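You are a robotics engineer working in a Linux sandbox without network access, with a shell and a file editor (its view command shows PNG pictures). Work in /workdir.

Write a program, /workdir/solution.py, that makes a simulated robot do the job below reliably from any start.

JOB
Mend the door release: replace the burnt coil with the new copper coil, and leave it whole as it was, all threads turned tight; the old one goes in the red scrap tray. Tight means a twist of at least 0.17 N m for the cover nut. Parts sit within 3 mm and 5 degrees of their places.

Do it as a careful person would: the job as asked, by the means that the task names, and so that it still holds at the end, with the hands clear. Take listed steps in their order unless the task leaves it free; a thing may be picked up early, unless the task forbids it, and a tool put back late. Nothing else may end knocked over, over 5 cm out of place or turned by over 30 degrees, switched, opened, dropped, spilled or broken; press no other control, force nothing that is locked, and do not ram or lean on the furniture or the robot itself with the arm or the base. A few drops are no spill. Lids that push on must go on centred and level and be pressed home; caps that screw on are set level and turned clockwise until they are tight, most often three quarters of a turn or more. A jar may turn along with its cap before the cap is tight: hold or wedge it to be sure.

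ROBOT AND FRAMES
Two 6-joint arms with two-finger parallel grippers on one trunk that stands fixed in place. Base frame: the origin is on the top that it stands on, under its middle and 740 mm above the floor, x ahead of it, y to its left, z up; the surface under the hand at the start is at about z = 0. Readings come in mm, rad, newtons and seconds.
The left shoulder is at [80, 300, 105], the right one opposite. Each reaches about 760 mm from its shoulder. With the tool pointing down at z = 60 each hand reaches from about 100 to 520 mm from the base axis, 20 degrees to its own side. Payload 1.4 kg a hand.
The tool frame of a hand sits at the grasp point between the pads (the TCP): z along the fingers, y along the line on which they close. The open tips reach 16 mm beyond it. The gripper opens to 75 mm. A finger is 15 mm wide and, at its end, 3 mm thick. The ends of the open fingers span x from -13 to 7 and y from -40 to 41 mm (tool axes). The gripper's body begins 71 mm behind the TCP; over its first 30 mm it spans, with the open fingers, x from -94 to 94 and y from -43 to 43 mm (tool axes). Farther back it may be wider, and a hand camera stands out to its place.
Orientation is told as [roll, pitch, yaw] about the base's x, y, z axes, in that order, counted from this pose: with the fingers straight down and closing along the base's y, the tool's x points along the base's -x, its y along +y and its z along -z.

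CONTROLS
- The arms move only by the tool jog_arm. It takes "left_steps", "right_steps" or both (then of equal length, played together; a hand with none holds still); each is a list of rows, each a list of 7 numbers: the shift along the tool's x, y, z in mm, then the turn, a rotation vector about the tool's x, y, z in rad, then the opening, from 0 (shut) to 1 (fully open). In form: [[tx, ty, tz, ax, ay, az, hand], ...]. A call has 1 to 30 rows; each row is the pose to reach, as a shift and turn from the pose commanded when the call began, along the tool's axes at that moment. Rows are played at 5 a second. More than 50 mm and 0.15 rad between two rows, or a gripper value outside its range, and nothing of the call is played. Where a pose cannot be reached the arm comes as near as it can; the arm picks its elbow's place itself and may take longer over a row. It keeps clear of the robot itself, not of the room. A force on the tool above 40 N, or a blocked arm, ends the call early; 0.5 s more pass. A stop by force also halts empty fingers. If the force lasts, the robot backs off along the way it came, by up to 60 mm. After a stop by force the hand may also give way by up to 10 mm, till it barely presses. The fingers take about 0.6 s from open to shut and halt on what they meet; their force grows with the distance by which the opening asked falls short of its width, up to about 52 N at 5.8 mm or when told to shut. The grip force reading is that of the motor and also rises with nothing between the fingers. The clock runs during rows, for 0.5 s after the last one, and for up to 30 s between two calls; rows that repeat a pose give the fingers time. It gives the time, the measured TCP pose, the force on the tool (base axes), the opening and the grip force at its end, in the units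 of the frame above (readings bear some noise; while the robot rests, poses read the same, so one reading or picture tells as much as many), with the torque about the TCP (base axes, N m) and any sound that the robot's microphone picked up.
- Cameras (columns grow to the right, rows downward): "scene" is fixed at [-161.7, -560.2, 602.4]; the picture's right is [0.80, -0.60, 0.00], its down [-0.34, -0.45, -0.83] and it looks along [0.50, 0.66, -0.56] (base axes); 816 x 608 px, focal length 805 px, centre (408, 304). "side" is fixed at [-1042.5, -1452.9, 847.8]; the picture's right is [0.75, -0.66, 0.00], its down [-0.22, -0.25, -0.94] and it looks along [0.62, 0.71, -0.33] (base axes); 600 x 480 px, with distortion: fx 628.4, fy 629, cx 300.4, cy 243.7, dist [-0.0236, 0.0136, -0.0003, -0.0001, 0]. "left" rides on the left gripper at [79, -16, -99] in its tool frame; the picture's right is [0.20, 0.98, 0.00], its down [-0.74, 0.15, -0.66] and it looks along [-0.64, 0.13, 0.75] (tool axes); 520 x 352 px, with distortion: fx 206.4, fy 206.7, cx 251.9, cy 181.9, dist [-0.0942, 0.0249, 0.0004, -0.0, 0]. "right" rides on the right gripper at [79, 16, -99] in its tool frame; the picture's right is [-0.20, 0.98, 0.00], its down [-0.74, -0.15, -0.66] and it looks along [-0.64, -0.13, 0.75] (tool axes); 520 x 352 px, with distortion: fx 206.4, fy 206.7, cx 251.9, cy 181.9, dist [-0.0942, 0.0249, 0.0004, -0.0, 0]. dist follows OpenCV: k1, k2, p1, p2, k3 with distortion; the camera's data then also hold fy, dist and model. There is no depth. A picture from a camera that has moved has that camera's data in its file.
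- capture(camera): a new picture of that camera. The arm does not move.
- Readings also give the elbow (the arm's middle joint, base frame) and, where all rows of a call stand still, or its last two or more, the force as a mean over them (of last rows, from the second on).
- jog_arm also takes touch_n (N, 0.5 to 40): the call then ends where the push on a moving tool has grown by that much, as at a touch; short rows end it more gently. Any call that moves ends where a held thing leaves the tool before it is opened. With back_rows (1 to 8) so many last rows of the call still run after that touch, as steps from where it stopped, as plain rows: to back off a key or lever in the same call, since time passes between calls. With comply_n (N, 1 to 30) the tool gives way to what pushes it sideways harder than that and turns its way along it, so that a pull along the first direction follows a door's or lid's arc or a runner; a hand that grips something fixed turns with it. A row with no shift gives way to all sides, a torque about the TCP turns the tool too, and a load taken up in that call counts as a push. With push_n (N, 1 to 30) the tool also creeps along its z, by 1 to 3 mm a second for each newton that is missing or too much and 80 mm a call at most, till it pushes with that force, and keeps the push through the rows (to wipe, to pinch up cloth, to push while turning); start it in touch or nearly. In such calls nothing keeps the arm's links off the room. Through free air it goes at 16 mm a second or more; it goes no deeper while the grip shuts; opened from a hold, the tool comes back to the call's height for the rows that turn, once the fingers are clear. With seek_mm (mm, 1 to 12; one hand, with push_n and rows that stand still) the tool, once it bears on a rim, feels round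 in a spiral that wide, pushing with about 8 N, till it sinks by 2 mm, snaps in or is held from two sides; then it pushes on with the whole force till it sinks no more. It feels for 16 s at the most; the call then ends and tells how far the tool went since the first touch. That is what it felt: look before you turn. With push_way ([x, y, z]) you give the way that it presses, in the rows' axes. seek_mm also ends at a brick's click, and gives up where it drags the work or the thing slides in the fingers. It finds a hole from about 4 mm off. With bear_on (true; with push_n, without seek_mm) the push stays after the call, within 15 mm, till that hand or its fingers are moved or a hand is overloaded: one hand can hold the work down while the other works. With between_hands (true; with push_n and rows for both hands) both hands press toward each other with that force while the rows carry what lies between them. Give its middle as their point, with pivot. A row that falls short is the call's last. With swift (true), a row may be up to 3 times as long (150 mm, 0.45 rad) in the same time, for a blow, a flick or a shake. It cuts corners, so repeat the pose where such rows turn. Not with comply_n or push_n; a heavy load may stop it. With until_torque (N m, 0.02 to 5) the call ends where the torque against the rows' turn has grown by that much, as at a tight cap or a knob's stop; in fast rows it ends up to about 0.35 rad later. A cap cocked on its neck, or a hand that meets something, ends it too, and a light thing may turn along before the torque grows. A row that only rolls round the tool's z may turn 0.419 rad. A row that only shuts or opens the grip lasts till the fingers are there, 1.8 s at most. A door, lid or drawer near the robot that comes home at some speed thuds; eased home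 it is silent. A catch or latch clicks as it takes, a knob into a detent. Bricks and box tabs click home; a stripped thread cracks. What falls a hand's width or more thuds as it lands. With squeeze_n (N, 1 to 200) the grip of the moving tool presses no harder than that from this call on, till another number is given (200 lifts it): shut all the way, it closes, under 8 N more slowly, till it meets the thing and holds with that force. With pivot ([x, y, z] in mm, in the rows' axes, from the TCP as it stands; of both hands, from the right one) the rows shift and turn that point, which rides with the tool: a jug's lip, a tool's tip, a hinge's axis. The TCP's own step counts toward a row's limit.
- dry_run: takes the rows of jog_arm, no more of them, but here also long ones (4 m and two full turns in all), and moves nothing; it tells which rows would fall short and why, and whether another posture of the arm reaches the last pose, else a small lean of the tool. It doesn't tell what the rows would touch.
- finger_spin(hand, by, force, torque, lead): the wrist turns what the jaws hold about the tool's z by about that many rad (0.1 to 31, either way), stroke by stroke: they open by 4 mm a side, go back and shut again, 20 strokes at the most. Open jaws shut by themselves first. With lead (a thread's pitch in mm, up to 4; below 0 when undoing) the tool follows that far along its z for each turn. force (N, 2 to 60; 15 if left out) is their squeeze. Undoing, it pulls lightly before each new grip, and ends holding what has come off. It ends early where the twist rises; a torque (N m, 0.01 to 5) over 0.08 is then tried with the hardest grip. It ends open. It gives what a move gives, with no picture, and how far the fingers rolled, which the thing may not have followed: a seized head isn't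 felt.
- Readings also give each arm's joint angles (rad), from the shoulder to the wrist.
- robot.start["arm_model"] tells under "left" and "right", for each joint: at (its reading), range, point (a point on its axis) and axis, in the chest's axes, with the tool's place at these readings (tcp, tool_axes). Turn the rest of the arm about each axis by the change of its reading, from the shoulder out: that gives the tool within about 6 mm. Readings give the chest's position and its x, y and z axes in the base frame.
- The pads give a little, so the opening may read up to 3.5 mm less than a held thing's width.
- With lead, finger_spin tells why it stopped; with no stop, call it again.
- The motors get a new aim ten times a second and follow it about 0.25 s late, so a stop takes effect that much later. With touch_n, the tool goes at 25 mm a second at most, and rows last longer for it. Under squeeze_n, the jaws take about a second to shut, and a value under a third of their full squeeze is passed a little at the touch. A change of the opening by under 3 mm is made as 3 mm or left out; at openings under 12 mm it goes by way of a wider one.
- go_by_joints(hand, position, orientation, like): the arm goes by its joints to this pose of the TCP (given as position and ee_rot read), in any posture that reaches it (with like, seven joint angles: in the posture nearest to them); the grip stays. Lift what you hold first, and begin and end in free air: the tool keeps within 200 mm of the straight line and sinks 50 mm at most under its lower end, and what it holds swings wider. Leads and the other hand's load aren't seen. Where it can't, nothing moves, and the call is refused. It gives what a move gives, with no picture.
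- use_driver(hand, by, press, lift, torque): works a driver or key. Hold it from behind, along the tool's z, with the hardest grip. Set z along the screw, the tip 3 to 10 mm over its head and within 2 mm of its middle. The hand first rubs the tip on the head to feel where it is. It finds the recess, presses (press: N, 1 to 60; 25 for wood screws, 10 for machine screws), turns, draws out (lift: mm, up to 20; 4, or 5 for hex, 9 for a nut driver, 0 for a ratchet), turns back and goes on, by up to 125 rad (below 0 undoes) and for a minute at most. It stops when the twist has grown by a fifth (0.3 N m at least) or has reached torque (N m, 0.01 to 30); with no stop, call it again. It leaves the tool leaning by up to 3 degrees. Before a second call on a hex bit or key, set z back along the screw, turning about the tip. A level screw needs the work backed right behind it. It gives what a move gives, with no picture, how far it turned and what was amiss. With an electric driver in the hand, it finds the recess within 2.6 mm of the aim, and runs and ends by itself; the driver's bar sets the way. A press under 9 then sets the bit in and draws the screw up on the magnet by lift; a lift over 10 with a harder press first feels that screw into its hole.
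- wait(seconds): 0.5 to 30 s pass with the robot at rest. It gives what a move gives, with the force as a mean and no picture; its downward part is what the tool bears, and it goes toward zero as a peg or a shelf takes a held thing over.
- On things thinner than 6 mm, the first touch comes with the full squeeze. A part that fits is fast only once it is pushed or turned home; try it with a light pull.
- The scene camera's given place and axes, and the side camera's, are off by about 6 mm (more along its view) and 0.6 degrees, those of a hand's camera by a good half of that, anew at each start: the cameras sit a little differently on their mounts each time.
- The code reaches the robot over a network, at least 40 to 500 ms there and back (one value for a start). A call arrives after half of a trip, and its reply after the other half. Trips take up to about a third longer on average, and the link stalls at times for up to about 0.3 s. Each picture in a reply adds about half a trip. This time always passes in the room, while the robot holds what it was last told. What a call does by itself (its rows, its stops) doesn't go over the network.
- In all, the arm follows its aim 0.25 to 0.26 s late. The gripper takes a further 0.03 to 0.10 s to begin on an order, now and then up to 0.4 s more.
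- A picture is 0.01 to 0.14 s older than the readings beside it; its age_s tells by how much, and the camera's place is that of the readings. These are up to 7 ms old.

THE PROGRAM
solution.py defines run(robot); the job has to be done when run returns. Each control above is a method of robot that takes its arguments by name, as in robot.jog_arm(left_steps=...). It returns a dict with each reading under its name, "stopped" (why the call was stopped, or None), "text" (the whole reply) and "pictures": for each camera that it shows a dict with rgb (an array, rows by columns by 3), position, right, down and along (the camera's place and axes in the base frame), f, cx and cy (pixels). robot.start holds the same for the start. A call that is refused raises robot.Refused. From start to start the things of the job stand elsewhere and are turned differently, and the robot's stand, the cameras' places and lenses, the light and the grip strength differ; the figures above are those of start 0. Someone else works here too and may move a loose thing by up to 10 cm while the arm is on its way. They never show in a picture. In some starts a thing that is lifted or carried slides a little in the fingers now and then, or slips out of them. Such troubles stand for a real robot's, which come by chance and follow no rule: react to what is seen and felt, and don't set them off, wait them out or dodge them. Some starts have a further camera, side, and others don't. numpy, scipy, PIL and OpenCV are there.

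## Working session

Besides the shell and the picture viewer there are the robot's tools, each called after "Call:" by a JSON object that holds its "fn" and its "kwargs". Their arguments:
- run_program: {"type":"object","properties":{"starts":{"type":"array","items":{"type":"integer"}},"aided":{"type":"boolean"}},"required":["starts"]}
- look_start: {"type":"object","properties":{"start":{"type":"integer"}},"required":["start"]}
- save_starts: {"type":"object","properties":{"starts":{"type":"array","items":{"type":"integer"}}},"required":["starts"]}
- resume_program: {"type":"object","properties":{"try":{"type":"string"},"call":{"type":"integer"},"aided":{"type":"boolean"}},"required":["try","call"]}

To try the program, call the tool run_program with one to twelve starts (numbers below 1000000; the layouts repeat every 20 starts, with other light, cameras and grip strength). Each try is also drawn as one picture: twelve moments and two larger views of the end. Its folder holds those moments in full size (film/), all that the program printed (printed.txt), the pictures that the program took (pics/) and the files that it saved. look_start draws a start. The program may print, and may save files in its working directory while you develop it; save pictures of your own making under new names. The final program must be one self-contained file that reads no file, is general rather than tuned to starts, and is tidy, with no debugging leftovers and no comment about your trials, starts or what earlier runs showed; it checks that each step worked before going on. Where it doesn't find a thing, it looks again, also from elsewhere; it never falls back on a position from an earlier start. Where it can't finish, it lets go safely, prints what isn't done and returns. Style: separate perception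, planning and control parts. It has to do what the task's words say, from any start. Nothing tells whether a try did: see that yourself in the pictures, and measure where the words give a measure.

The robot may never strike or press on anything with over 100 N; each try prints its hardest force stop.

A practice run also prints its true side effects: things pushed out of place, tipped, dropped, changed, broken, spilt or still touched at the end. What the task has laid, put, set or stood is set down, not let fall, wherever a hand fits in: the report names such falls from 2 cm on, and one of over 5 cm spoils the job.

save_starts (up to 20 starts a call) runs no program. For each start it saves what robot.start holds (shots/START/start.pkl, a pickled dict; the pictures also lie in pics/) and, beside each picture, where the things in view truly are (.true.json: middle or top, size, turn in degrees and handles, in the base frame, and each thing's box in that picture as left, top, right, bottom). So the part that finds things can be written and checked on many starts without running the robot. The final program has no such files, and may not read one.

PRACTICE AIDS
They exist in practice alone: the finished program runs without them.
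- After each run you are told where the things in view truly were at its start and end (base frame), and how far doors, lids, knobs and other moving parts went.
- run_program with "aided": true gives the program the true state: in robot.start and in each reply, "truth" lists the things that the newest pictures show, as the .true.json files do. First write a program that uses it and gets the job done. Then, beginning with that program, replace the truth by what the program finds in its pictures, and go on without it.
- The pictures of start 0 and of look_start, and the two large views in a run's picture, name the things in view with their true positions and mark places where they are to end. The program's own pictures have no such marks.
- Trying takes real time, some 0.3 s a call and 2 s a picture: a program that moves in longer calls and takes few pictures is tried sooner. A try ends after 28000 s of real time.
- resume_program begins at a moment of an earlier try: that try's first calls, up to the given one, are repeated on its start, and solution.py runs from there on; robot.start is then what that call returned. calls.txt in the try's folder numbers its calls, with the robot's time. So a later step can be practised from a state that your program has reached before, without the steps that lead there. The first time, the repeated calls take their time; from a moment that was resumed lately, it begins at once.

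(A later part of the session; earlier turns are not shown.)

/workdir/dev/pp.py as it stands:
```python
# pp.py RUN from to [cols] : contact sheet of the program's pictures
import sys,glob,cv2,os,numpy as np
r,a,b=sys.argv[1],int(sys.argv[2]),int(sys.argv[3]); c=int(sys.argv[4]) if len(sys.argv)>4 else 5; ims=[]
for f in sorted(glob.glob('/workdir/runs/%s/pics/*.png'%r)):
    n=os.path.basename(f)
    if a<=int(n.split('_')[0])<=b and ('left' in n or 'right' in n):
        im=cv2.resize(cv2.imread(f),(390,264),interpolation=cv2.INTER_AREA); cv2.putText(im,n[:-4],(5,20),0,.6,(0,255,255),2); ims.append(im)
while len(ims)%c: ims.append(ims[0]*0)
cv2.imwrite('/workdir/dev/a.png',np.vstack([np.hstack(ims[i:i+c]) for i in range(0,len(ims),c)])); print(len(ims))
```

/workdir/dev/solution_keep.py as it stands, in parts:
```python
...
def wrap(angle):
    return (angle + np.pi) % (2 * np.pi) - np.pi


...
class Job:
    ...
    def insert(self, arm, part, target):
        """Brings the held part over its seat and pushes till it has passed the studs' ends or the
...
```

View /workdir/dev/b.png

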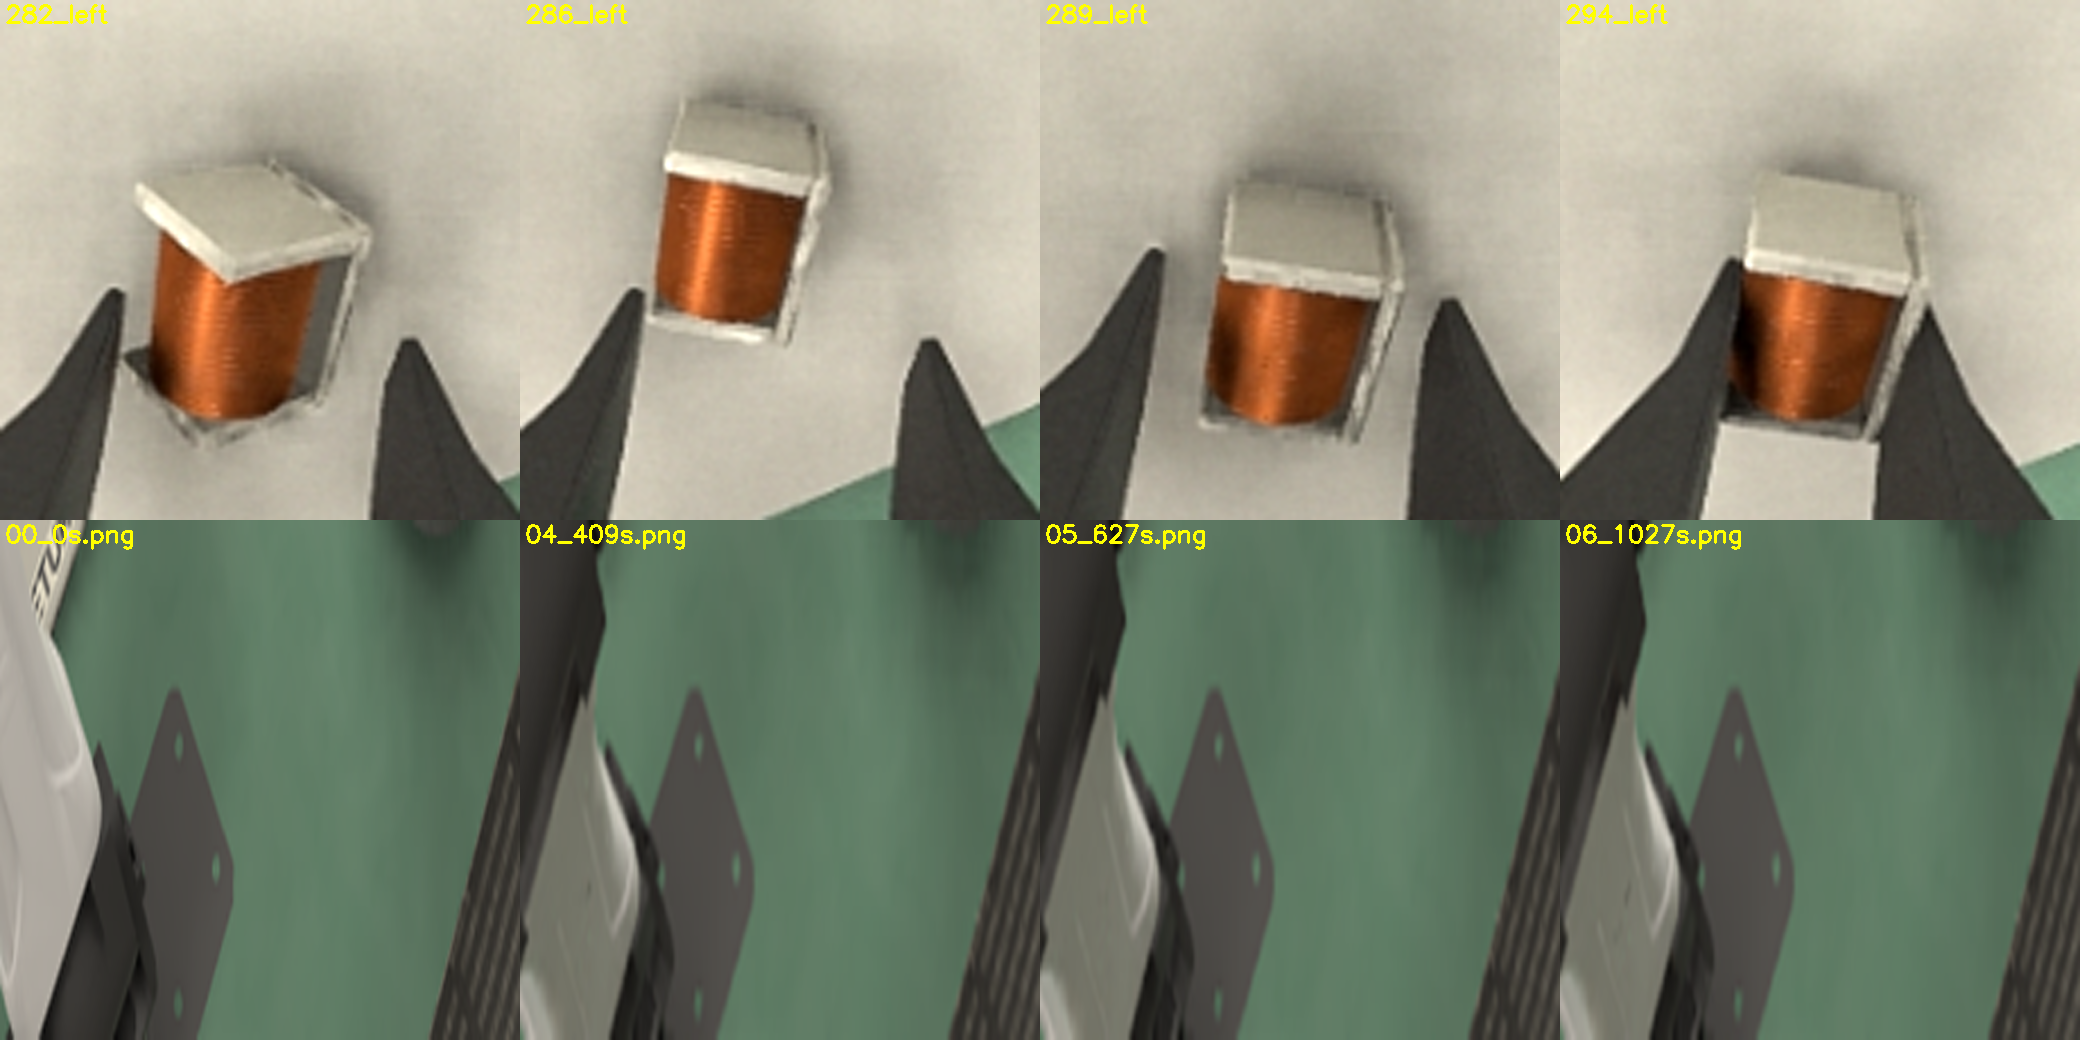

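```bash
cd /workdir && cat src/4_planning.py
```

```text
# ------------------------------------------------------------------------------------------------
# Planning
# ------------------------------------------------------------------------------------------------

JAW_ROOM, TIGHT_JAW_ROOM = 21.0, 10.0
MOST_STRAIN, HEMMED_IN, DRAG = 5.0, 9.0, 30.0
WORK_ZONE = (level(y=-30), np.array([36.0, 94.0]))
LOOKOUTS = ((-30, 220), (70, 220), (-30, 0), (70, 0), (-30, -220), (70, -220))
LEAFLET_FOOT, LEAFLET_SLOPE = BOARD_X[1] + 10, 2.0
ROBOT_FEET = ((0, 0, 50), (60, 300, 45), (60, -300, 45))
# The camera and the fingers' root in the hand frame, and how near each may come to the arm's base.
HAND_BULK, BASE_ROOM = ((-95, 0, 65), (20, 0, 40)), (102, 160)


class Chain:
    """The kinematics of one arm, from the robot's frame to the hand frame."""

    MARGIN, LEAST_ELBOW = 0.03, 0.55

    def __init__(self, model, chest):
        self.joints = [i for i, (low, high) in enumerate(model['range']) if high > low]
        self.home, limits, points, axes = (np.array(model[key], float)[self.joints]
                                           for key in ('at', 'range', 'point', 'axis'))
        self.low, self.high = limits[:, 0] + self.MARGIN, limits[:, 1] - self.MARGIN
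        self.low[2] = self.LEAST_ELBOW
        self.points, self.axes = points + chest, axes / np.linalg.norm(axes, axis=1)[:, None]
        self.end = pose(np.add(model['tcp'], chest),
                        nearest_rotation(np.transpose(model['tool_axes']) * TOOL_SIGNS))

    def forward(self, q):
        """The hand's pose and its Jacobian."""
        turned, shifted, axes, points = np.eye(3), np.zeros(3), [], []
        for axis, point, angle in zip(self.axes, self.points, q - self.home):
            axes.append(turned @ axis)
            points.append(turned @ point + shifted)
            turned = turned @ rotation(axis * angle)
            shifted = points[-1] - turned @ point
        hand = pose(shifted, turned) @ self.end
        return hand, np.vstack([np.cross(axes, hand[:3, 3] - points).T, np.transpose(axes)])

    def azimuth(self, position):
        return np.arctan2(position[1] - self.points[0, 1], position[0] - self.points[0, 0])

    def limits(self, offset):
        """The range of readings within which joints that are off by `offset` stay free."""
        return self.low - np.minimum(offset, 0), self.high - np.maximum(offset, 0)

    def solve(self, goal, q=None, offset=0.0, slack=0.0):
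        """Joint readings for a pose. At a joint's end the hand keeps its position and leans."""
        if q is None:
            q, azimuth = self.home.copy(), self.azimuth(goal[:3, 3])
            q[0], q[5] = self.axes[0, 2] * azimuth, self.axes[5, 2] * wrap(heading(goal) - azimuth)
        low, high = self.limits(offset) + np.array([[-slack], [slack]])
        scale = np.repeat([1.0, 10.0], 3)
        q = np.clip(q, low, high)
        for _ in range(30):
            hand, jacobian = self.forward(q + offset)
            error = scale * np.r_[goal[:3, 3] - hand[:3, 3],
                                  rotation_vector(goal[:3, :3] @ hand[:3, :3].T)]
            free = np.ones(6, bool)
            while True:
                step = np.linalg.lstsq(jacobian * scale[:, None] * free, error, 1e-9)[0]
                blocked = free & (((q >= high) & (step > 0)) | ((q <= low) & (step < 0)))
                if not blocked.any():
                    break
                free &= ~blocked
            size = np.abs(step).max()
            q = np.clip(q + step * min(1, 0.3 / (size + 1e-12)), low, high)
            if size < 1e-4:
                break
        return q


def envelope(opening, held=None):
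    """Points on the underside of a hand and of the part that it holds, in the hand frame."""
    points = [np.c_[grid(spaced(-110, 94, 25), spaced(-50, 50, 25)), np.full(50, 71.0)]]
    for height in spaced(0, 80, 8):
        xs, outer = spaced(-7, 6 + 1.15 * height, 9), opening / 2 + 3 + 0.3 * height
        section = grid(xs, (-outer, -opening / 2, opening / 2, outer))
        points.append(np.c_[section, np.full(len(section), height - 16)])
    if held is not None:
        points.append(transform(held.pose, held.outline))
    return np.vstack(points)


class Terrain:
    """The heights of all that a hand has to keep above."""

    def __init__(self, world, arm, *besides):
        shapes = [(np.eye(4), [solid.corners for solid in world.bench])]
        for part in world.standing(*besides) + world.astray(*besides):
            into = inverse(level(*part.pose[:2, 3], 0, heading(part.pose)))
            shapes.append((into, [transform(into @ part.pose, solid.corners) for solid in part.solids]))
        self.blocks = [(into, np.array([corners.min(0) for corners in bodies]),
                        np.array([corners.max(0) for corners in bodies])) for into, bodies in shapes]
        feet = np.array(ROBOT_FEET, float)
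        self.blocks.append((arm.eye.bench, feet - feet[:, 2:],
                            np.c_[feet[:, :2] + feet[:, 2:], np.full(len(feet), 130)]))

    def tops(self, points, aside):
        """For each point, the height of every block that comes within `aside` of it, else -inf."""
        columns = []
        for into, low, high in self.blocks:
            local = transform(into, points)[:, None, :2]
            over = ((local > low[:, :2] - aside) & (local < high[:, :2] + aside)).all(2)
            columns.append(np.where(over, high[:, 2], -np.inf))
        return np.hstack(columns)

    def perches(self, places):
        """The places above these at which something could lie on top of something else."""
        return [[*place[:2], height] for place, tops in zip(places, self.tops(places, 25))
                for height in np.unique(12 * np.round((tops - 8) / 12) + 8)
                if BOARD_TOP < height < STUD_TOP]

    def intrusion(self, points, aside, above):
        """How far the points have to rise to keep these gaps to everything."""
        leaflet = (points[:, 0] + aside - LEAFLET_FOOT) * LEAFLET_SLOPE
        return (np.maximum(self.tops(points, aside).max(1) + above, leaflet) - points[:, 2]).max()


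def between(arm, start, goal, step):
    """Hand poses on a straight line, turning the way round that the wrist can."""
    ends = []
    for frame in (start, goal):
        yaw = heading(frame)
        lean = rotation_vector(rotation([0, 0, -yaw]) @ frame[:3, :3])
        ends.append(np.r_[frame[:3, 3], lean, wrap(yaw - arm.azimuth(frame))])
    change = ends[1] - ends[0]
    count = int(max(np.linalg.norm(change[:3]) / step, np.linalg.norm(change[3:]) / 0.125,
                    abs(wrap(heading(goal) - heading(start))) / 0.125)) + 1
    frames = []
    for values in np.linspace(*ends, count + 1):
        yaw = arm.azimuth(level(*values[:3])) + values[6]
        frames.append(pose(values[:3], rotation([0, 0, yaw]) @ rotation(values[3:6])))
    return frames


def plan_route(world, arm, goal, opening):
    """Poses that draw the hand clear and take it, no higher than needed, to just short of `goal`."""
    terrain, points = Terrain(world, arm), envelope(opening, arm.held)

    def shortfall(frame):
        return max(0, terrain.intrusion(transform(frame, points), 13, 14))

    start, goal = (arm.backed(frame, min(shortfall(frame), 45)) for frame in (arm.pose, goal))
    frames = between(arm, start, goal, 22)
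    heights = np.array([frame[2, 3] for frame in frames])
    needed = heights + [shortfall(frame) for frame in frames]
    apart = np.abs(np.subtract.outer(*[np.arange(len(frames))] * 2))
    floor = (needed - 18 * np.maximum(apart - 1, 0)).max(1)
    floor[[0, -1]] = np.maximum(needed[[0, -1]], floor[[0, -1]] - 12)
    frames = [raised(frame, height) for frame, height in zip(frames, floor - heights)]
    return between(arm, arm.pose, start, 10)[1:] + between(arm, start, frames[0], 10)[1:] + frames


def strain(arm, frame):
    """How awkward a pose is for an arm: about the degrees and mm by which it falls short."""
    q = arm.solve(frame)
    error = untwist(inverse(frame) @ arm.eye.hand(q))
    low, high = arm.chain.limits(arm.eye.offset)
    near_end = np.maximum(0, 1 - np.minimum(q - low, high - q) / [0.1, 0.1, 0.3, 0.15, 0.1, 0.1])
    to_base = transform(arm.chain.forward(q)[0], HAND_BULK) - arm.chain.points[0]
    cramped = max(0, *(BASE_ROOM - np.linalg.norm(to_base, axis=1)))
    return (np.linalg.norm(error[:3]) + np.degrees(np.linalg.norm(error[3:]))
            + near_end @ [1, 1, 3, 0.5, 1, 4] + 0.1 * abs(q[5]) + cramped / 4)


def grips(part):
    """The hand poses, in its own frame, in which a part has to be held to be fitted."""
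    return [level(z=part.grip, yaw=yaw)
            for yaw in np.arange(0, 2 * np.pi - 0.01, np.pi / (6 if part.is_round else 1))]


def rescue_grips(part, frame):
    """The hand poses, in its own frame, in which a part can be taken up however it lies."""
    up = frame[2, :3]
    if part.is_round:
        angles = np.arctan2(up[1], up[0]) + np.arange(6) * np.pi / 6
        axes = np.c_[np.cos(angles), np.sin(angles), np.zeros(6)]
    else:
        axes = np.eye(3)[part.extent < 60]
    frames = []
    for y, share in itertools.product([*axes, *-axes], (0, -0.5, 0.5, -1, 1)):
        if abs(y @ up) < 0.72:
            z = rotation(share * part.lean * y) @ (up - (y @ up) * y) / np.sqrt(1 - (y @ up) ** 2)
            frames.append(pose(part.middle + 13 * z, np.c_[np.cross(y, z), y, z]))
    return frames


def righting(part, held):
    """How to lean a hand that holds a part at this pose, to leave it as near upright as it can stay.

    Returns the lean, and a cost for what is then left to do and for how far the part tips.
    """
    options = []
    for face in part.faces(held[2, :3]):
        turn = aligning(held[:3, :3] @ face, UP)
        needed = np.linalg.norm(turn) + 1e-9
        lean = min(needed, part.lean + 0.28 * abs(turn[0]) / needed)
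        scant = rotation(turn * max(lean - 0.2, 0) / needed) @ held[:3, :3]
        if np.allclose(part.falls_to(scant[2]), face, atol=0.1):
            options.append((pose(np.zeros(3), rotation(turn * lean / needed)),
                            8 * np.arccos(face[2]) + 4 * (needed - lean)))
    return min(options, key=lambda option: option[1])


def grip_choices(part, frame):
    """The grips on a part that lies at `frame`, each with a cost if it cannot be fitted from it."""
    choices = [(grip, 0.0) for grip in grips(part) if tilt(frame) < 0.6]
    if part.place != 'mounted':
        choices += [(grip, MOST_STRAIN + 1 + tilt(grip) + tilt(frame @ grip)
                     + righting(part, inverse(grip))[1]) for grip in rescue_grips(part, frame)]
    return sorted(choices, key=lambda choice: choice[1])


def well_held(part):
    return (tilt(part.pose) < 0.07 and abs(part.pose[1, 1]) > 0.9 and abs(part.pose[0, 3]) < 7
            and abs(part.pose[2, 3] + part.grip) < 5)


def overlaps(points, frame, half):
    return (np.abs(transform(inverse(frame), points)[:, :2]) < half).all(1).any()


def in_the_way(part):
    """Whether a part lies on the release or hard by it."""
    return (part.place == 'loose' and part.seat is not None
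            and overlaps(transform(part.pose, part.outline), WORK_ZONE[0], WORK_ZONE[1] + 15))


def crowding(world, arm, part, hand, opening):
    """A cost for the fingers' lack of room at a part; over HEMMED_IN, they would meet something."""
    terrain, points = Terrain(world, arm, part), transform(hand, envelope(opening))
    intrusions = np.array([terrain.intrusion(points, aside, 1.0) for aside in (10, 4, 0, -3)])
    return np.clip(intrusions / 3, 0, 1) @ [1, 2, 12, 20]


def grip_strain(world, arm, part, frame, grip, room=JAW_ROOM):
    """The strain of holding a part that lies at `frame`, more if the fingers lack room."""
    hand = frame @ grip
    cost = strain(arm, hand)
    if (part.seat is not None and np.linalg.norm(frame[:3, 3] - part.seat[:3, 3]) < 8
            and tilt(hand) < 0.2):
        return cost + 0.3 * strain(arm, raised(hand, part.hover + 10))
    return cost + crowding(world, arm, part, hand, min(part.width(grip) + room, 75))


def plan_pick(world, arms, part, targets=()):
    """The best (strain, arm, grip, opening) for taking a part, on to one of `targets` if given."""
    best = (np.inf,)
    for (grip, extra), arm, room in itertools.product(grip_choices(part, part.pose), arms,
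                                                      (JAW_ROOM, TIGHT_JAW_ROOM)):
        cost = extra + 0.4 * arm.resting + 3.5 * (room < JAW_ROOM)
        if cost < best[0]:
            cost += grip_strain(world, arm, part, part.pose, grip, room)
            cost += 3 * sum(np.allclose(hand[:3, :3], (part.pose @ grip)[:3, :3], atol=0.3)
                            for other, hand in part.failed_grips if other is arm)
            if targets and not extra:
                kept = level(z=part.grip) if part.is_round else grip
                cost += min(grip_strain(world, arm, part, target, kept) for target in targets)
            if cost < best[0]:
                best = cost, arm, grip, min(part.width(grip) + room, 75)
    return best


def retaking_strain(world, takers, part, frame):
    """By how much the best grip on a part that lies at `frame` is worse than it could be."""
    choices, best = grip_choices(part, frame), np.inf
    for (grip, extra), arm in itertools.product(choices, takers):
        if extra < best:
            best = min(best, extra + grip_strain(world, arm, part, frame, grip))
    return best - choices[0][1]


def plan_parking(world, arm, part, takers=()):
    """A free place on the board near the hand for the held part, which `takers` can reach too."""
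    here, grip = transform(arm.pose, part.centre)[:2], inverse(part.pose)
    lying = level(yaw=heading(arm.pose)) @ righting(part, part.pose)[0] @ part.pose
    lying = part.lowered(level(*-transform(lying, part.middle)) @ lying, BOARD_TOP)
    fallen = part.resting(lying, BOARD_TOP)
    board = np.transpose([BOARD_X, BOARD_Y]) + [[8], [-8]]
    others = [(level(*other.centre, heading(other.pose)),
               (other.extent[:2] if tilt(other.pose) < 0.3 else other.extent.max()) / 2
               + 26 * (other is world.coil) + 70 * (other.place == 'unknown'))
              for other in world.standing() + world.astray() if other.place != 'mounted']
    squaring = wrap(np.arange(4) * np.pi / 2 - np.arctan2(lying[1, 0], lying[0, 0]))
    turns = np.r_[np.arange(-3, 5) * np.pi / 4, squaring[np.abs(np.sin(4 * squaring)) > 0.2]]
    choices = [(np.linalg.norm(spot - here) / 120 + abs(turn) + 6 * (gap < 22), spot, turn, gap)
               for spot in grid(spaced(*BOARD_X, 12), spaced(*BOARD_Y, 12))
               for turn in turns for gap in (22, 8)]
    best, tried = (np.inf, None), set()
    for cost, spot, turn, gap in sorted(choices, key=lambda choice: choice[0]):
        if cost > best[0]:
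            break
        placing, cell = level(*spot, 0, turn), (turn, *spot // (24 + 48 * (len(tried) > 300)))
        points = transform(placing @ lying, part.outline)
        if (cell in tried or ((points[:, :2] < board[0]) | (points[:, :2] > board[1])).any()
                or overlaps(points, WORK_ZONE[0], WORK_ZONE[1] + 22)
                or any(overlaps(points, zone, half + gap) for zone, half in others)):
            continue
        tried.add(cell)
        cost += grip_strain(world, arm, part, placing @ lying, grip)
        if takers and cost < best[0]:
            cost += retaking_strain(world, takers, part, placing @ fallen)
        best = min(best, (cost, placing @ lying), key=lambda option: option[0])
    if best[1] is None:
        raise Unfinished(f'there is no room to put the {part.name} down')
    return best[1]


def plan_drag(world, arms, part):
    """An arm, its pose with the shut fingertips on top of a part, and the way to draw that clear."""
    terrain, points = Terrain(world, arms[0], part), transform(part.pose, part.outline)

    def hindrance(way):
        end = part.centre + DRAG * way
        off_board = not (BOARD_X[0] < end[0] < BOARD_X[1] and BOARD_Y[0] < end[1] < BOARD_Y[1])
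        blocked = sum((terrain.tops(points + run * way, aside).max(1) > points[:, 2] + 1).mean()
                      for run in np.linspace(10, DRAG, 3) for aside in (0, 8, 16))
        return blocked + off_board + np.linalg.norm(end[:2] - [-60, part.centre[1]]) / 1000

    way = min((rotation([0, 0, yaw])[:, 0] for yaw in np.arange(12) * np.pi / 6), key=hindrance)
    top = part.centre + UP * (part.extent / 2 / (np.abs(part.pose[2, :3]) + 1e-9)).min()
    options = [(arm, level(*top - UP * FINGER[0, 0], yaw))
               for arm in arms for yaw in np.arange(12) * np.pi / 6]
    arm, hand = min(options, key=lambda option: strain(*option) + crowding(world, option[0], part,
                                                                           option[1], 0))
    return arm, hand, way


def plan_turning(arms, nut):
    """The arm that can turn a nut farthest in one stroke, with the stroke's lowest and highest yaw."""
    options = []
    for arm in arms:
        position = nut.seat[:3, 3] + [0, 0, nut.grip + 6]
        yaws = arm.azimuth(level(*position)) + np.arange(-2.1, 2.11, 0.05)
        costs = np.array([strain(arm, level(*position, yaw)) for yaw in yaws])
        low = high = costs.argmin()
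        limit = costs.min() + 1.5
        while low > 0 and costs[low - 1] < limit:
            low -= 1
        while high < len(yaws) - 1 and costs[high + 1] < limit:
            high += 1
        cost = costs[low:high + 1].mean() - (yaws[high] - yaws[low]) + 0.2 * arm.resting
        options.append((cost, arm, yaws[low], yaws[high]))
    return min(options, key=lambda option: option[0])[1:]


def plan_lookouts(part):
    """The spots above which to look for a part, nearest to where it was last seen first."""
    if part.pose is None:
        return np.array(LOOKOUTS, float)
    last = part.centre[:2]
    return [last, *sorted(np.array(LOOKOUTS, float), key=lambda spot: np.linalg.norm(spot - last))]


def plan_view(arms, point, yaws=(0, -0.8, 0.8, -1.6, 1.6)):
    """An arm and a hand pose at `point` from which its camera looks down on the bench below."""
    options = [(arm, level(*point, yaw)) for arm in arms for yaw in yaws]
    return min(options, key=lambda option: strain(*option) + 3 * abs(heading(option[1]))
               + 0.03 * np.linalg.norm(option[0].shoulder[:2] - point[:2]))


def search_places(around, reach):
    """A grid of places near a spot, on the board and on the mat."""
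    spots = grid(np.arange(BOARD_X[0] - 62, BOARD_X[1] + 30, 42),
                 np.arange(BOARD_Y[0] - 20, BOARD_Y[1] + 60, 42))
    spots = spots[np.linalg.norm(spots - around[:2], axis=1) < reach]
    on_board = ((spots > (BOARD_X[0], BOARD_Y[0])) & (spots < (BOARD_X[1], BOARD_Y[1]))).all(1)
    return np.c_[spots, np.where(on_board, BOARD_TOP, 0.0)]
```

```bash
cd /workdir && cat dev/solution_wrap.py; cat dev/t60.py; python3 dev/pp.py 035_start236 222 260 5; tail -22 runs/035_start236/calls.txt
```

```text
import sys; sys.path.insert(0,'/workdir/dev')
import wrap
def run(robot):
    k=int(abs(sum(robot.start['right_position']))*10)
    wrap.run(robot,drop=0.3,bias=2.5*(k%2),shift=9 if k%3==0 else None)
import re,glob,numpy as np
allm=[]
for r in sorted(glob.glob('runs/029_*')+glob.glob('runs/03[12]_*')):
    L=open(r+'/trace.txt').read().split('\n'); ctx=None; ev=[]; bad={'left':[], 'right':[]}
    for l in L:
        m=re.match(r'\[(\d+)\] > (travel|approach|turn_nut|comes_away|rub|press|drag)',l)
        if m: ctx=m.group(2)
        m=re.match(r'\[(\d+)\]\s+track (\w+) run \((.*?)\) err \((.*?)\) lag \((.*?)\) mm \((.*?)\)',l)
        if m and ctx in('travel','approach'):
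            run,err,lag,mm=[np.array(m.group(i).split(),float) for i in (3,4,5,6)]
            if ctx=='travel':
                allm.append((np.linalg.norm(mm),np.linalg.norm(mm[:2])))
                if np.linalg.norm(mm[:2])>7: ev.append('%s%s:%.0f'%(m.group(2)[0],m.group(1),np.linalg.norm(mm[:2])))
            else:
                bad[m.group(2)].append((int(m.group(1)),lag[0]-7*np.sign(run[0])))
        if m and ctx=='travel': ctx=None
    out=''
    for s,v in bad.items():
        v=np.array(v)
        if len(v): out+=' %s j1off '%s[0]+','.join('%.0f'%np.median(c[:,1]) for c in np.array_split(v,min(5,len(v))))
    print(r[5:],out,'|',' '.join(ev[:8]))
print(np.percentile(allm,[50,90,95,99],axis=0).round(1),len(allm))
10
191 547.4 s jog_arm
192 547.5 s capture
193 550.1 s jog_arm
194 553.0 s jog_arm
195 553.8 s go_by_joints
196 555.5 s jog_arm
197 557.9 s jog_arm
198 562.8 s jog_arm
199 567.5 s jog_arm
200 567.6 s capture
201 569.8 s jog_arm
202 571.6 s jog_arm
203 571.8 s capture
204 573.9 s jog_arm
205 576.2 s jog_arm
206 576.3 s capture
207 579.1 s jog_arm
208 579.2 s capture
209 582.4 s jog_arm
210 582.5 s capture
211 585.3 s jog_arm
212 590.4 s jog_arm
```

View /workdir/dev/a.png

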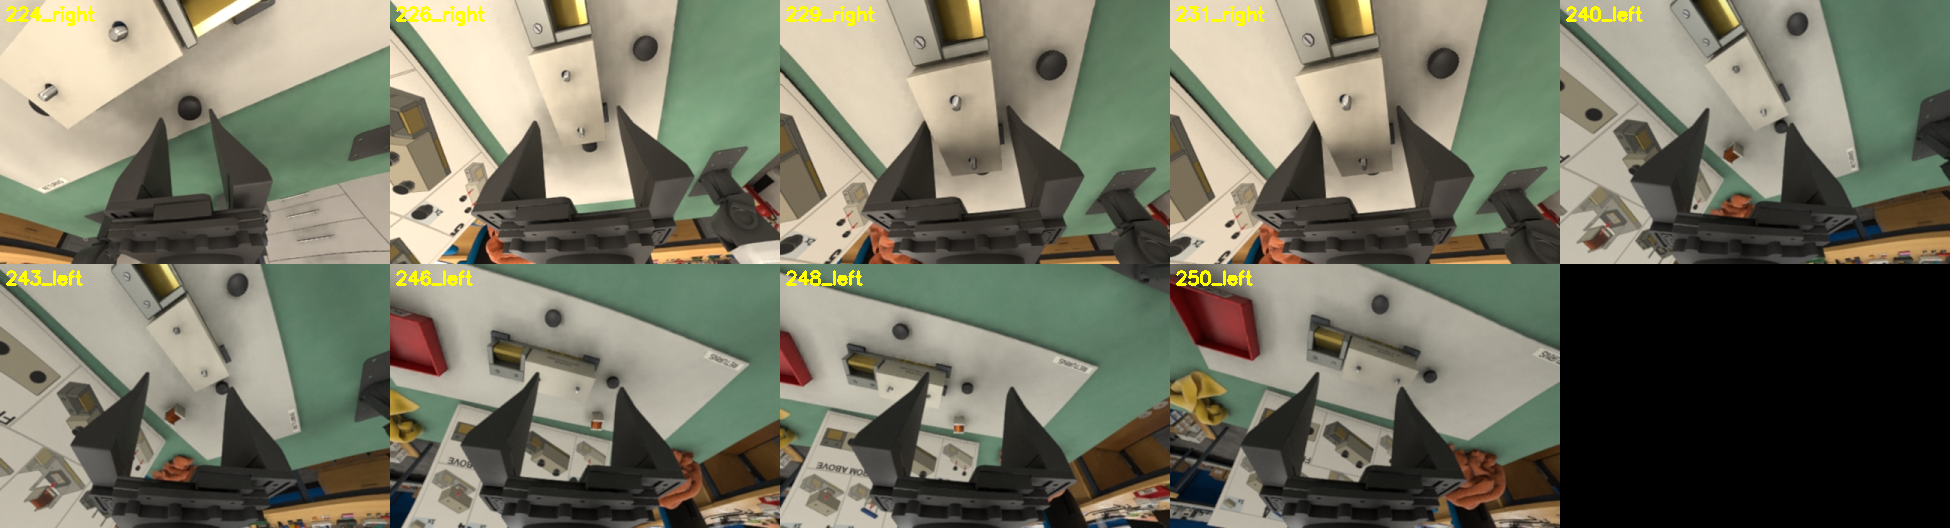

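```bash
cd /workdir && cp -r src dev/src_034 && cat > solution.py <<'EOF'
import sys; sys.path.insert(0,'/workdir/dev')
import wrap
def run(robot):
    wrap.run(robot,upto=10)
EOF
cat dev/inc.sh dev/ts.sh dev/t53.py dev/loc.py
```

```text
#!/bin/bash
# inc.sh RUNPREFIX : list incidents
for r in /workdir/runs/$1*; do echo "== $(basename $r): $(grep CHECKPOINT $r/trace.txt | awk '{printf "%s@%s ",$4,$6}')"; grep -E "RAISED|LOOK FAILED|REFUSED|Traceback" $r/trace.txt | awk '{if($1!=p)print; p=$1}' | cut -c1-110; done
#!/bin/bash
F="run \(|> settle|> press|< measure|< .*RAISED.*XXXX|> recover|(left|right) [0-9]+  w [0-9.]+ F.*Mz -?[0-9.]+ $"; S='s/ (nutA|nutB|cover|bar|tray|coil|burnt):[0-9.]+\/[0-9]+( |$)/ /g; s/ (nutA|nutB|cover|bar|tray|coil|burnt):[0-9.]+\/[0-9]+( |$)/ /g; s/jump \([^)]*\)//'
W=400 /workdir/dev/tr.sh $1 $2 $3 "$F|${4:-NOTHING}" | sed -E "$S" | cut -c1-${C:-190}
import sys; sys.path.insert(0,'/workdir/dev')
from core import *
import wrap,pickle,numpy as np,cv2
ims=[]
for a in sys.argv[1:]:
    r,n=a.split(':')
    eye,pic,q,op,w=wrap.replay(f'runs/{r}/look_{int(n):04d}.pkl')
    for p in w.held(): p.holder=None
    print('prior',wrap.pf(eye.hand(q)))
    L0=eye._layers(inverse(eye.hand(q)@eye.mount),w)
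    L=eye.observe(pic,q,op,w); H=eye.hand(q); print('post',wrap.pf(H),L and {(k if k=='bench' else k.name):(round(l.quality,2),int(l.sought)) for k,l in L.items() if l.sought>3})
    ims.append(wrap.draw(pic,L.values() if L else [],k=2))
cv2.imwrite('dev/a.png',np.vstack(ims))
# loc.py RUN key n1[,n2] ... : run locate on saved looks (first = main view), draw
import sys,glob; sys.path.insert(0,'/workdir/dev')
from wrap import *
def views(run,key,ns):
    V=[]
    for n in ns[::-1]:
        e,pic,q,op,w=replay('/workdir/runs/%s/look_%04d.pkl'%(run,n)); p=w.parts[KEY.index(key)]; ok=e.observe(pic,q,op,w)
        V.insert(0,e.view(pic,q,op,w,p))
    class A: eye=e
    return V,p,core.Terrain(w,A,p),e.hand(q)
def up(F): return f(F[2,:3],2)
ALL=[]; init=core.Sighting.__init__
def rec(s,*a): init(s,*a); ALL.append(s)
core.Sighting.__init__=rec
def tile(v,p,F):
    if F is None: return cv2.resize(draw(v.picture,[],1),(300,300))
    l=core.Layer(p.solids,v.ground@F); l.edges=core.Edges(v.picture,l,[l]+v.screens,v.ground[:3,2]); c=v.picture.pixels(core.transform(l.pose,p.middle)).astype(int)
    h=int(np.clip(p.extent.max()*1.3,45,130)); x,y=np.clip(c-h,0,v.picture.size-2*h); return cv2.resize(draw(v.picture,[l],3,(x,y,x+2*h,y+2*h)),(300,300),interpolation=cv2.INTER_AREA)
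def sheet(ims,c=6,path='/workdir/dev/a.png'):
    c=min(c,len(ims))
    while len(ims)%c: ims.append(ims[0]*0)
    cv2.imwrite(path,np.vstack([np.hstack(ims[i:i+c]) for i in range(0,len(ims),c)]))
if __name__=='__main__':
    ims=[]
    for item in sys.argv[1:]:
        run,key,ns=item.split(':'); V,p,ter,H=views(run,key,[int(n) for n in ns.split(',')]); t=truth_of(key,H[:3,3]); t0=time.time(); ALL.clear()
        s=core.locate(V,p,core.search_places(H[:3,3],150 if len(V)==1 else 50),ter)
        print(item,'%.0fs'%(time.time()-t0),'truth',t and (f(np.array(t['centre'])-S.origin,0),t['yaw'],t['tilt'])); shown=[]
        for a in sorted(ALL,key=lambda a:-a.rank):
            if len(shown)<3 and all(np.linalg.norm(a.pose[2,:3]*[0,0,1]-b.pose[2,:3]*[0,0,1])>.3 or np.linalg.norm(a.pose[:3,2]-b.pose[:3,2])>.5 or np.linalg.norm(a.pose[:3,3]-b.pose[:3,3])>8 for b in shown):
                shown.append(a); print("   ev%.0f q%.2f %s"%(a.evidence,a.quality,"flat" if a.flat else "free"),f(core.transform(a.pose,p.middle)),'up',up(a.pose),'z',f(a.pose[:3,2],1),'#%d'%ALL.index(a))
        ims+=[tile(v,p,s and s.pose) for v in V]
    sheet(ims)
```

Call:
{"fn": "run_program", "kwargs": {"starts": [227,236], "aided": true}}

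```text
start 227: the program ran to its end; ended at 791 s after 294 calls; force stops 0; side effects: none; picture: runs/036_start227/film.png
truly, at the start (base frame, mm): copper coil middle [264.0, 230.0, 22.0], turned -136.0 degrees; release cover middle [285.0, -40.0, 41.0], turned -90.0 degrees; cover nut middle [285.0, -8.0, 70.0], turned -90.0 degrees; cover nut middle [285.0, -72.0, 70.0], turned -90.0 degrees; red scrap tray top [305.0, -315.0, 12.0], turned -90.0 degrees; red scrap tray middle [305.0, -315.0, 22.0], turned -90.0 degrees; orange t-shirt middle [567.0, 383.0, 44.0], its own corners (two of the hem, then the upper outer ends) [[473.0, 375.0, 4.0], [577.0, 402.0, 2.0], [486.0, 254.0, 12.0], [498.0, 442.0, 1.0]], the middle of its top edge [677.0, 351.0, 4.0], 12% lying open; release body middle [285.0, -70.0, 40.0], turned -90.0 degrees; yellow duster middle [567.0, -472.0, 21.0], its own corners [[652.0, -428.0, 1.0], [613.0, -516.0, 1.0], [617.0, -501.0, 3.0], [511.0, -382.0, 1.0]], 22% lying open; repair board middle [305.0, -50.0, 8.0], turned -90.0 degrees; release leaflet middle [577.0, -14.0, 133.0], turned -90.0 degrees
truly, at the end (base frame, mm): copper coil middle [285.0, -40.0, 34.0], turned 90.0 degrees; coil retainer middle [218.0, 74.0, 13.0], turned -90.0 degrees; release cover middle [380.0, -33.0, 29.0], turned -90.0 degrees; cover nut middle [204.0, -11.0, 16.0], turned 60.0 degrees; cover nut middle [203.0, -69.0, 16.0], turned 62.0 degrees; burnt coil middle [303.0, -315.0, 26.0], turned 180.0 degrees; red scrap tray top [305.0, -315.0, 12.0], turned -90.0 degrees; release body middle [285.0, -70.0, 40.0], turned -90.0 degrees; repair board middle [305.0, -50.0, 8.0], turned -90.0 degrees; red scrap tray middle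 [305.0, -315.0, 22.0], turned -90.0 degrees; release leaflet middle [577.0, -14.0, 133.0], turned -90.0 degrees; yellow duster middle [567.0, -472.0, 21.0], its own corners [[652.0, -428.0, 1.0], [613.0, -516.0, 1.0], [617.0, -501.0, 3.0], [511.0, -382.0, 1.0]], 22% lying open
Trying again: the new coil is not where it was.
OK calls 294 looks 79 t 790.9 real 1234

start 236: the program ran to its end; ended at 690 s after 284 calls; force stops 0; side effects: none; picture: runs/036_start236/film.png
truly, at the start (base frame, mm): copper coil middle [445.0, 121.0, 22.0], turned -168.0 degrees; release cover middle [335.0, 10.0, 41.0], turned -90.0 degrees; cover nut middle [335.0, 42.0, 70.0], turned -90.0 degrees; cover nut middle [335.0, -22.0, 70.0], turned -90.0 degrees; red scrap tray top [355.0, -265.0, 12.0], turned -90.0 degrees; red scrap tray middle [355.0, -265.0, 22.0], turned -90.0 degrees; yellow duster middle [617.0, -422.0, 21.0], its own corners [[702.0, -378.0, 1.0], [663.0, -466.0, 1.0], [667.0, -451.0, 3.0], [561.0, -332.0, 1.0]], 22% lying open; orange t-shirt middle [617.0, 433.0, 44.0], its own corners (two of the hem, then the upper outer ends) [[523.0, 425.0, 4.0], [627.0, 452.0, 2.0], [536.0, 304.0, 12.0], [548.0, 492.0, 1.0]], the middle of its top edge [727.0, 401.0, 4.0], 12% lying open; release body middle [335.0, -20.0, 40.0], turned -90.0 degrees; repair board middle [355.0, 0.0, 8.0], turned -90.0 degrees; release leaflet middle [618.0, -12.0, 133.0], turned -94.0 degrees; brown postal box lid middle [555.0, -415.0, -193.0], turned to 0.0 degrees (shut 90.0, open 0.0); brown postal box right lid wing middle [558.0, -520.0, -193.0], turned to 0.0 degrees (shut 90.0, open 0.0)
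truly, at the end (base frame, mm): copper coil middle [335.0, 10.0, 34.0], turned 89.0 degrees; coil retainer middle [265.0, 66.0, 13.0], turned -90.0 degrees; release cover middle [429.0, -42.0, 29.0], turned -90.0 degrees; cover nut middle [337.0, 113.0, 16.0], turned 61.0 degrees; cover nut middle [255.0, -20.0, 16.0], turned 94.0 degrees; burnt coil middle [354.0, -265.0, 26.0], turned -180.0 degrees; red scrap tray top [355.0, -265.0, 12.0], turned -90.0 degrees; release body middle [335.0, -20.0, 40.0], turned -90.0 degrees; repair board middle [355.0, 0.0, 8.0], turned -90.0 degrees; red scrap tray middle [355.0, -265.0, 22.0], turned -90.0 degrees; release leaflet middle [618.0, -12.0, 133.0], turned -94.0 degrees; yellow duster middle [617.0, -422.0, 21.0], its own corners [[702.0, -378.0, 1.0], [663.0, -466.0, 1.0], [667.0, -451.0, 3.0], [561.0, -332.0, 1.0]], 22% lying open
truly, parts that move: brown postal box lid turns from 90 (shut) to 0 (open) degrees: 0 at the start, 0 to 0 on the way, 0 at the end; brown postal box right lid wing turns from 90 (shut) to 0 (open) degrees: 0 at the start, 0 to 0 on the way, 0 at the end
OK calls 284 looks 74 t 689.4 real 1082
```

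```bash
cd /workdir && cp dev/core034.py solution.py; dev/inc.sh 036; awk '/STEP 9/{p=1} p' runs/036_start227/trace.txt | cut -c1-250 | head -70; grep -n "left" runs/036_start227/trace.txt | head -30 | cut -c1-220
```

```text
== 036_start227: 0@0 1@7 2@14 3@16 4@16 5@101 6@185 7@203 8@219 9@239 10@294 
[242] < pick RAISED the new coil is not where it was
== 036_start236: 0@0 1@7 2@14 3@16 4@16 5@103 6@189 7@205 8@223 9@243 10@284 
[239] STEP 9 fit the new coil
[239] > find  coil
[239] > plan_pick   coil 
[239] < plan_pick <0.56 left (0.0 0.0 28.0)(0.0 0.0 0.0) 46.91>
[239] > pick  coil left (0.0 0.0 28.0)(0.0 0.0 0.0) 46.91
[239] > rest  right
[239] > travel  right (-28.4 -282.3 150.4)(0.0 -0.4 0.5) 75.00
[240]     jog_arm right 10  t 657.8 w 74.9 F [6.0, 1.8, 2.9] Mz -0.1 
[240]     track right run (-32 -204 34 -1 6 -42) err (-1 -17 18 -7 -2 -3) lag (-8 -12 3 29 16 -14) mm (-3.0 0.2 -1.0)
[240] > travel  left (-20.2 275.9 36.0)(0.0 0.0 42.8) 46.91
[241]     jog_arm left 15  t 661.6 w 47.1 F [0.8, 1.1, 5.0] Mz -0.08 
[241]     track left run (254 21 493 -445 -11 1020) err (-2 9 -2 -23 -40 0) lag (8 12 23 -2 22 16) mm (4.8 -6.9 -0.3)
[242] look (-13.5 269.6 40.7)(-3.0 0.7 43.3) jump (1.9 0.7 3.0) bench:0.91/28 coil:0.26/97err(-8.2 14.9 -4.4)tilt50 0.1s
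[242] > spot  left  coil  150.00
[242] > locate_upright  coil 
[242] < locate_upright ev58 q0.54 (-9.0 263.6 8.0)up(0.00 0.00 1.00)
[242] < pick RAISED the new coil is not where it was
[242] > recover 
[242] RECOVER step 9 call 242
[242] > travel  left (-13.5 269.6 40.7)(-3.0 0.7 43.3)
[243]     jog_arm left 8  t 665.6 w 46.9 F [0.2, -1.6, -4.7] Mz 0.08 
[243]     track left run (-4 -36 -77 112 0 -4) err (-5 -11 1 -1 -2 -10) lag (-2 -18 -20 20 2 -6) mm (0.4 0.9 2.0)
[243] > find  tray
[243] > find  coil
[243] > travel  left (-20.2 275.9 135.0)(0.0 0.0 0.0) 75.00
[244]     jog_arm left 12  t 668.8 w 75.0 F [-6.2, 2.7, -4.3] Mz 0.08 
[244]     track left run (130 57 -317 304 44 -622) err (-4 2 2 -4 2 -4) lag (11 17 -22 23 14 -12) mm (0.8 1.2 -1.0)
[245] look (-19.5 277.8 132.7)(0.1 -0.1 0.1) jump (-0.0 0.8 -1.3) bench:0.86/155 cover:0.90/38 bar:0.78/119 0.1s
[245] > seek_fallen  left  coil 
[245] > locate  coil   
[245] < locate ev54 q0.88 (-13.6 262.8 21.0)up(0.00 1.00 -0.00)
[245] > travel  left (-3.9 253.3 71.0)(0.0 0.0 -57.2) 75.00
[246]     jog_arm left 14  t 682.6 w 75.0 F [-0.5, -0.2, 3.6] Mz 0.12 
[246]     track left run (230 95 169 -250 -2 -770) err (-5 3 9 2 -4 -9) lag (12 16 12 -24 -10 -7) mm (-2.6 2.3 -2.4)
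[247] look (-7.0 256.5 68.7)(-0.3 1.0 -57.5) jump (-0.5 1.0 0.2) bench:0.94/50 bar:0.94/44 coil:0.86/75 0.2s
[247] > travel  left (-3.9 253.3 71.0)(0.0 0.0 57.4) 75.00
[248]     jog_arm left 22  t 688.4 w 75.0 F [6.2, -3.1, 0.5] Mz -0.07 
[248]     track left run (-274 -124 111 5 5 1731) err (-1 -1 -3 2 3 -1) lag (-5 -26 22 18 13 17) mm (0.5 0.6 0.7)
[249] look (-2.8 251.2 72.2)(-0.4 0.1 57.0) jump (0.6 -2.6 0.5) bench:0.94/46 coil:0.82/79 0.1s
[249] > locate  coil   
[249] < locate ev200 q0.87 (-14.6 262.4 21.0)up(0.00 1.00 -0.00)
[249] > find  burnt
[249] > find  bar
[249] > find  cover
[249] > find  nutB
[249] > find  nutA
[249] > find  coil
[249] > plan_pick   coil 
[249] < plan_pick <9.29 left (0.0 10.6 21.1)(-0.0 -54.5 -90.0) 57.30>
[249] > plan_pick   coil
[249] < plan_pick <9.29 left (0.0 10.6 21.1)(-0.0 -54.5 -90.0) 57.30>
[249] > pick  coil left (0.0 10.6 21.1)(-0.0 -54.5 -90.0) 57.30
[249] > travel  left (0.9 248.0 31.5)(0.0 35.5 -43.0) 57.30
[250]     jog_arm left 20  t 698.7 w 57.0 F [-6.7, 5.0, -0.3] Mz 0.13 
[250]     track left run (343 733 -5 7 254 -1389) err (2 1 -8 -3 1 1) lag (6 17 -12 23 14 -15) mm (2.2 -1.7 -0.3)
[251] look (4.8 247.8 36.5)(0.4 35.2 -42.4) jump (1.7 1.6 -1.7) bench:0.93/39 bar:0.95/61err(-1.5 0.4 0.0) coil:0.72/69 0.1s
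[251] > settle  left coil   2.00
[252]     go_by_joints left 0 {'hand': 'left', 'position': [284.8, 201.8, 31.3], 'orientation': [-0.01, 0.569, -0.738], 'like': [0.517, 0.642, 0.0, 1.602, 1.456, 1.679, -0.187]} t 700.1 w 57.0 F [0.6, -0.5, 0.0] Mz 0.02 
[252] > approach left (0.7 248.3 31.5)(0.0 35.5 -43.1) 
[253]     jog_arm left 9  t 702.7 w 57.0 F [0.5, -1.7, 2.7] Mz 0.05 
[253]     track left run (-12 37 27 -34 -20 -20) err (0 -8 7 2 -1 -0) lag (-7 25 12 -24 -13 -14) mm (-1.7 0.7 1.5)
[254] look (-1.2 248.0 33.4)(-0.1 35.6 -43.5) jump (-0.2 -1.1 0.4) bench:0.93/40 bar:0.93/50err(-1.4 0.2 0.0) coil:0.76/68 0.1s
[255]     jog_arm left 4 {'squeeze_n': 28} t 705.8 w 35.7 F [-0.4, -0.6, -1.0] Mz -0.06 
[255] > travel  left (-1.0 248.0 34.0)(0.2 35.6 -43.6)
[256]     jog_arm left 7  t 707.9 w 35.7 F [0.5, 0.5, -6.0] Mz -0.03 
[256]     track left run (1 -39 1 31 1 -2) err (1 6 -4 -23 0 0) lag (-1 -33 -16 43 -0 -0) mm (3.9 -2.7 -4.9)
[257] look (3.2 245.8 42.0)(0.8 33.6 -43.5) jump (0.2 0.5 -1.2) bench:0.93/41 bar:0.94/60err(-1.6 -0.2 0.0) coil:0.73/59HELD(-8.5 -0.0 -23.1)(54.2 -0.1 89.9)at(-11.1 259.6 27.5)(87.8 -1.1 46.8)err(-1.3 0.2 -1.0)tilt88 0.1s
[257] > park  coil 
[257] > plan_parking  left coil 
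[257] < plan_parking (-1.3 247.4 12.1)(18.6 -0.0 46.4)
3:[0] STEP 0 find the release from the left
4:[0] > survey  left
9:[1] > travel  left (265.0 30.0 165.0)(0.0 0.0 0.0) 75.00
10:[2]     jog_arm left 16  t 6.6 w 75.0 F [-6.8, 8.3, -5.6] Mz -0.1 
11:[2]     track left run (813 74 -201 129 -3 808) err (2 5 -10 2 4 -3) lag (4 17 -11 17 13 18) mm (1.3 -1.2 0.5)
15:[3] > spot  left  tray  inf
18:[3] > spot  left  coil  inf
21:[3] > travel  left (-13.0 22.2 125.0)(0.0 0.0 -111.2) 75.00
22:[4]     jog_arm left 21  t 29.9 w 75.0 F [5.7, -9.7, 3.4] Mz 0.1 
23:[4]     track left run (255 -5 41 -75 -25 -1683) err (-2 15 -10 11 -5 0) lag (8 -43 28 -34 -14 -17) mm (-0.2 0.2 -2.8)
25:[5] > travel  left (-13.0 22.2 125.0)(0.0 0.0 -6.3) 75.00
26:[6]     jog_arm left 21  t 35.5 w 75.0 F [7.1, -10.5, 4.7] Mz -0.12 
27:[6]     track left run (-161 -83 123 -42 10 1667) err (0 6 -1 2 4 -1) lag (-7 -34 21 -27 12 17) mm (0.5 0.4 -2.0)
32:[7] > rest  left
33:[7] > travel  left (-2.2 366.3 149.6)(-0.0 -0.0 -1.1) 75.00
34:[8]     jog_arm left 21  t 41.1 w 75.0 F [-4.9, -2.8, -4.1] Mz 0.05 
35:[8]     track left run (-1033 9 -15 -1 3 -932) err (-3 3 3 -1 11 -4) lag (-4 17 -22 20 4 -13) mm (-0.5 2.5 -1.3)
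505:[239] < plan_pick <0.56 left (0.0 0.0 28.0)(0.0 0.0 0.0) 46.91>
506:[239] > pick  coil left (0.0 0.0 28.0)(0.0 0.0 0.0) 46.91
511:[240] > travel  left (-20.2 275.9 36.0)(0.0 0.0 42.8) 46.91
512:[241]     jog_arm left 15  t 661.6 w 47.1 F [0.8, 1.1, 5.0] Mz -0.08 
513:[241]     track left run (254 21 493 -445 -11 1020) err (-2 9 -2 -23 -40 0) lag (8 12 23 -2 22 16) mm (4.8 -6.9 -0.3)
515:[242] > spot  left  coil  150.00
521:[242] > travel  left (-13.5 269.6 40.7)(-3.0 0.7 43.3)
522:[243]     jog_arm left 8  t 665.6 w 46.9 F [0.2, -1.6, -4.7] Mz 0.08 
523:[243]     track left run (-4 -36 -77 112 0 -4) err (-5 -11 1 -1 -2 -10) lag (-2 -18 -20 20 2 -6) mm (0.4 0.9 2.0)
526:[243] > travel  left (-20.2 275.9 135.0)(0.0 0.0 0.0) 75.00
527:[244]     jog_arm left 12  t 668.8 w 75.0 F [-6.2, 2.7, -4.3] Mz 0.08 
528:[244]     track left run (130 57 -317 304 44 -622) err (-4 2 2 -4 2 -4) lag (11 17 -22 23 14 -12) mm (0.8 1.2 -1.0)
530:[245] > seek_fallen  left  coil 
```

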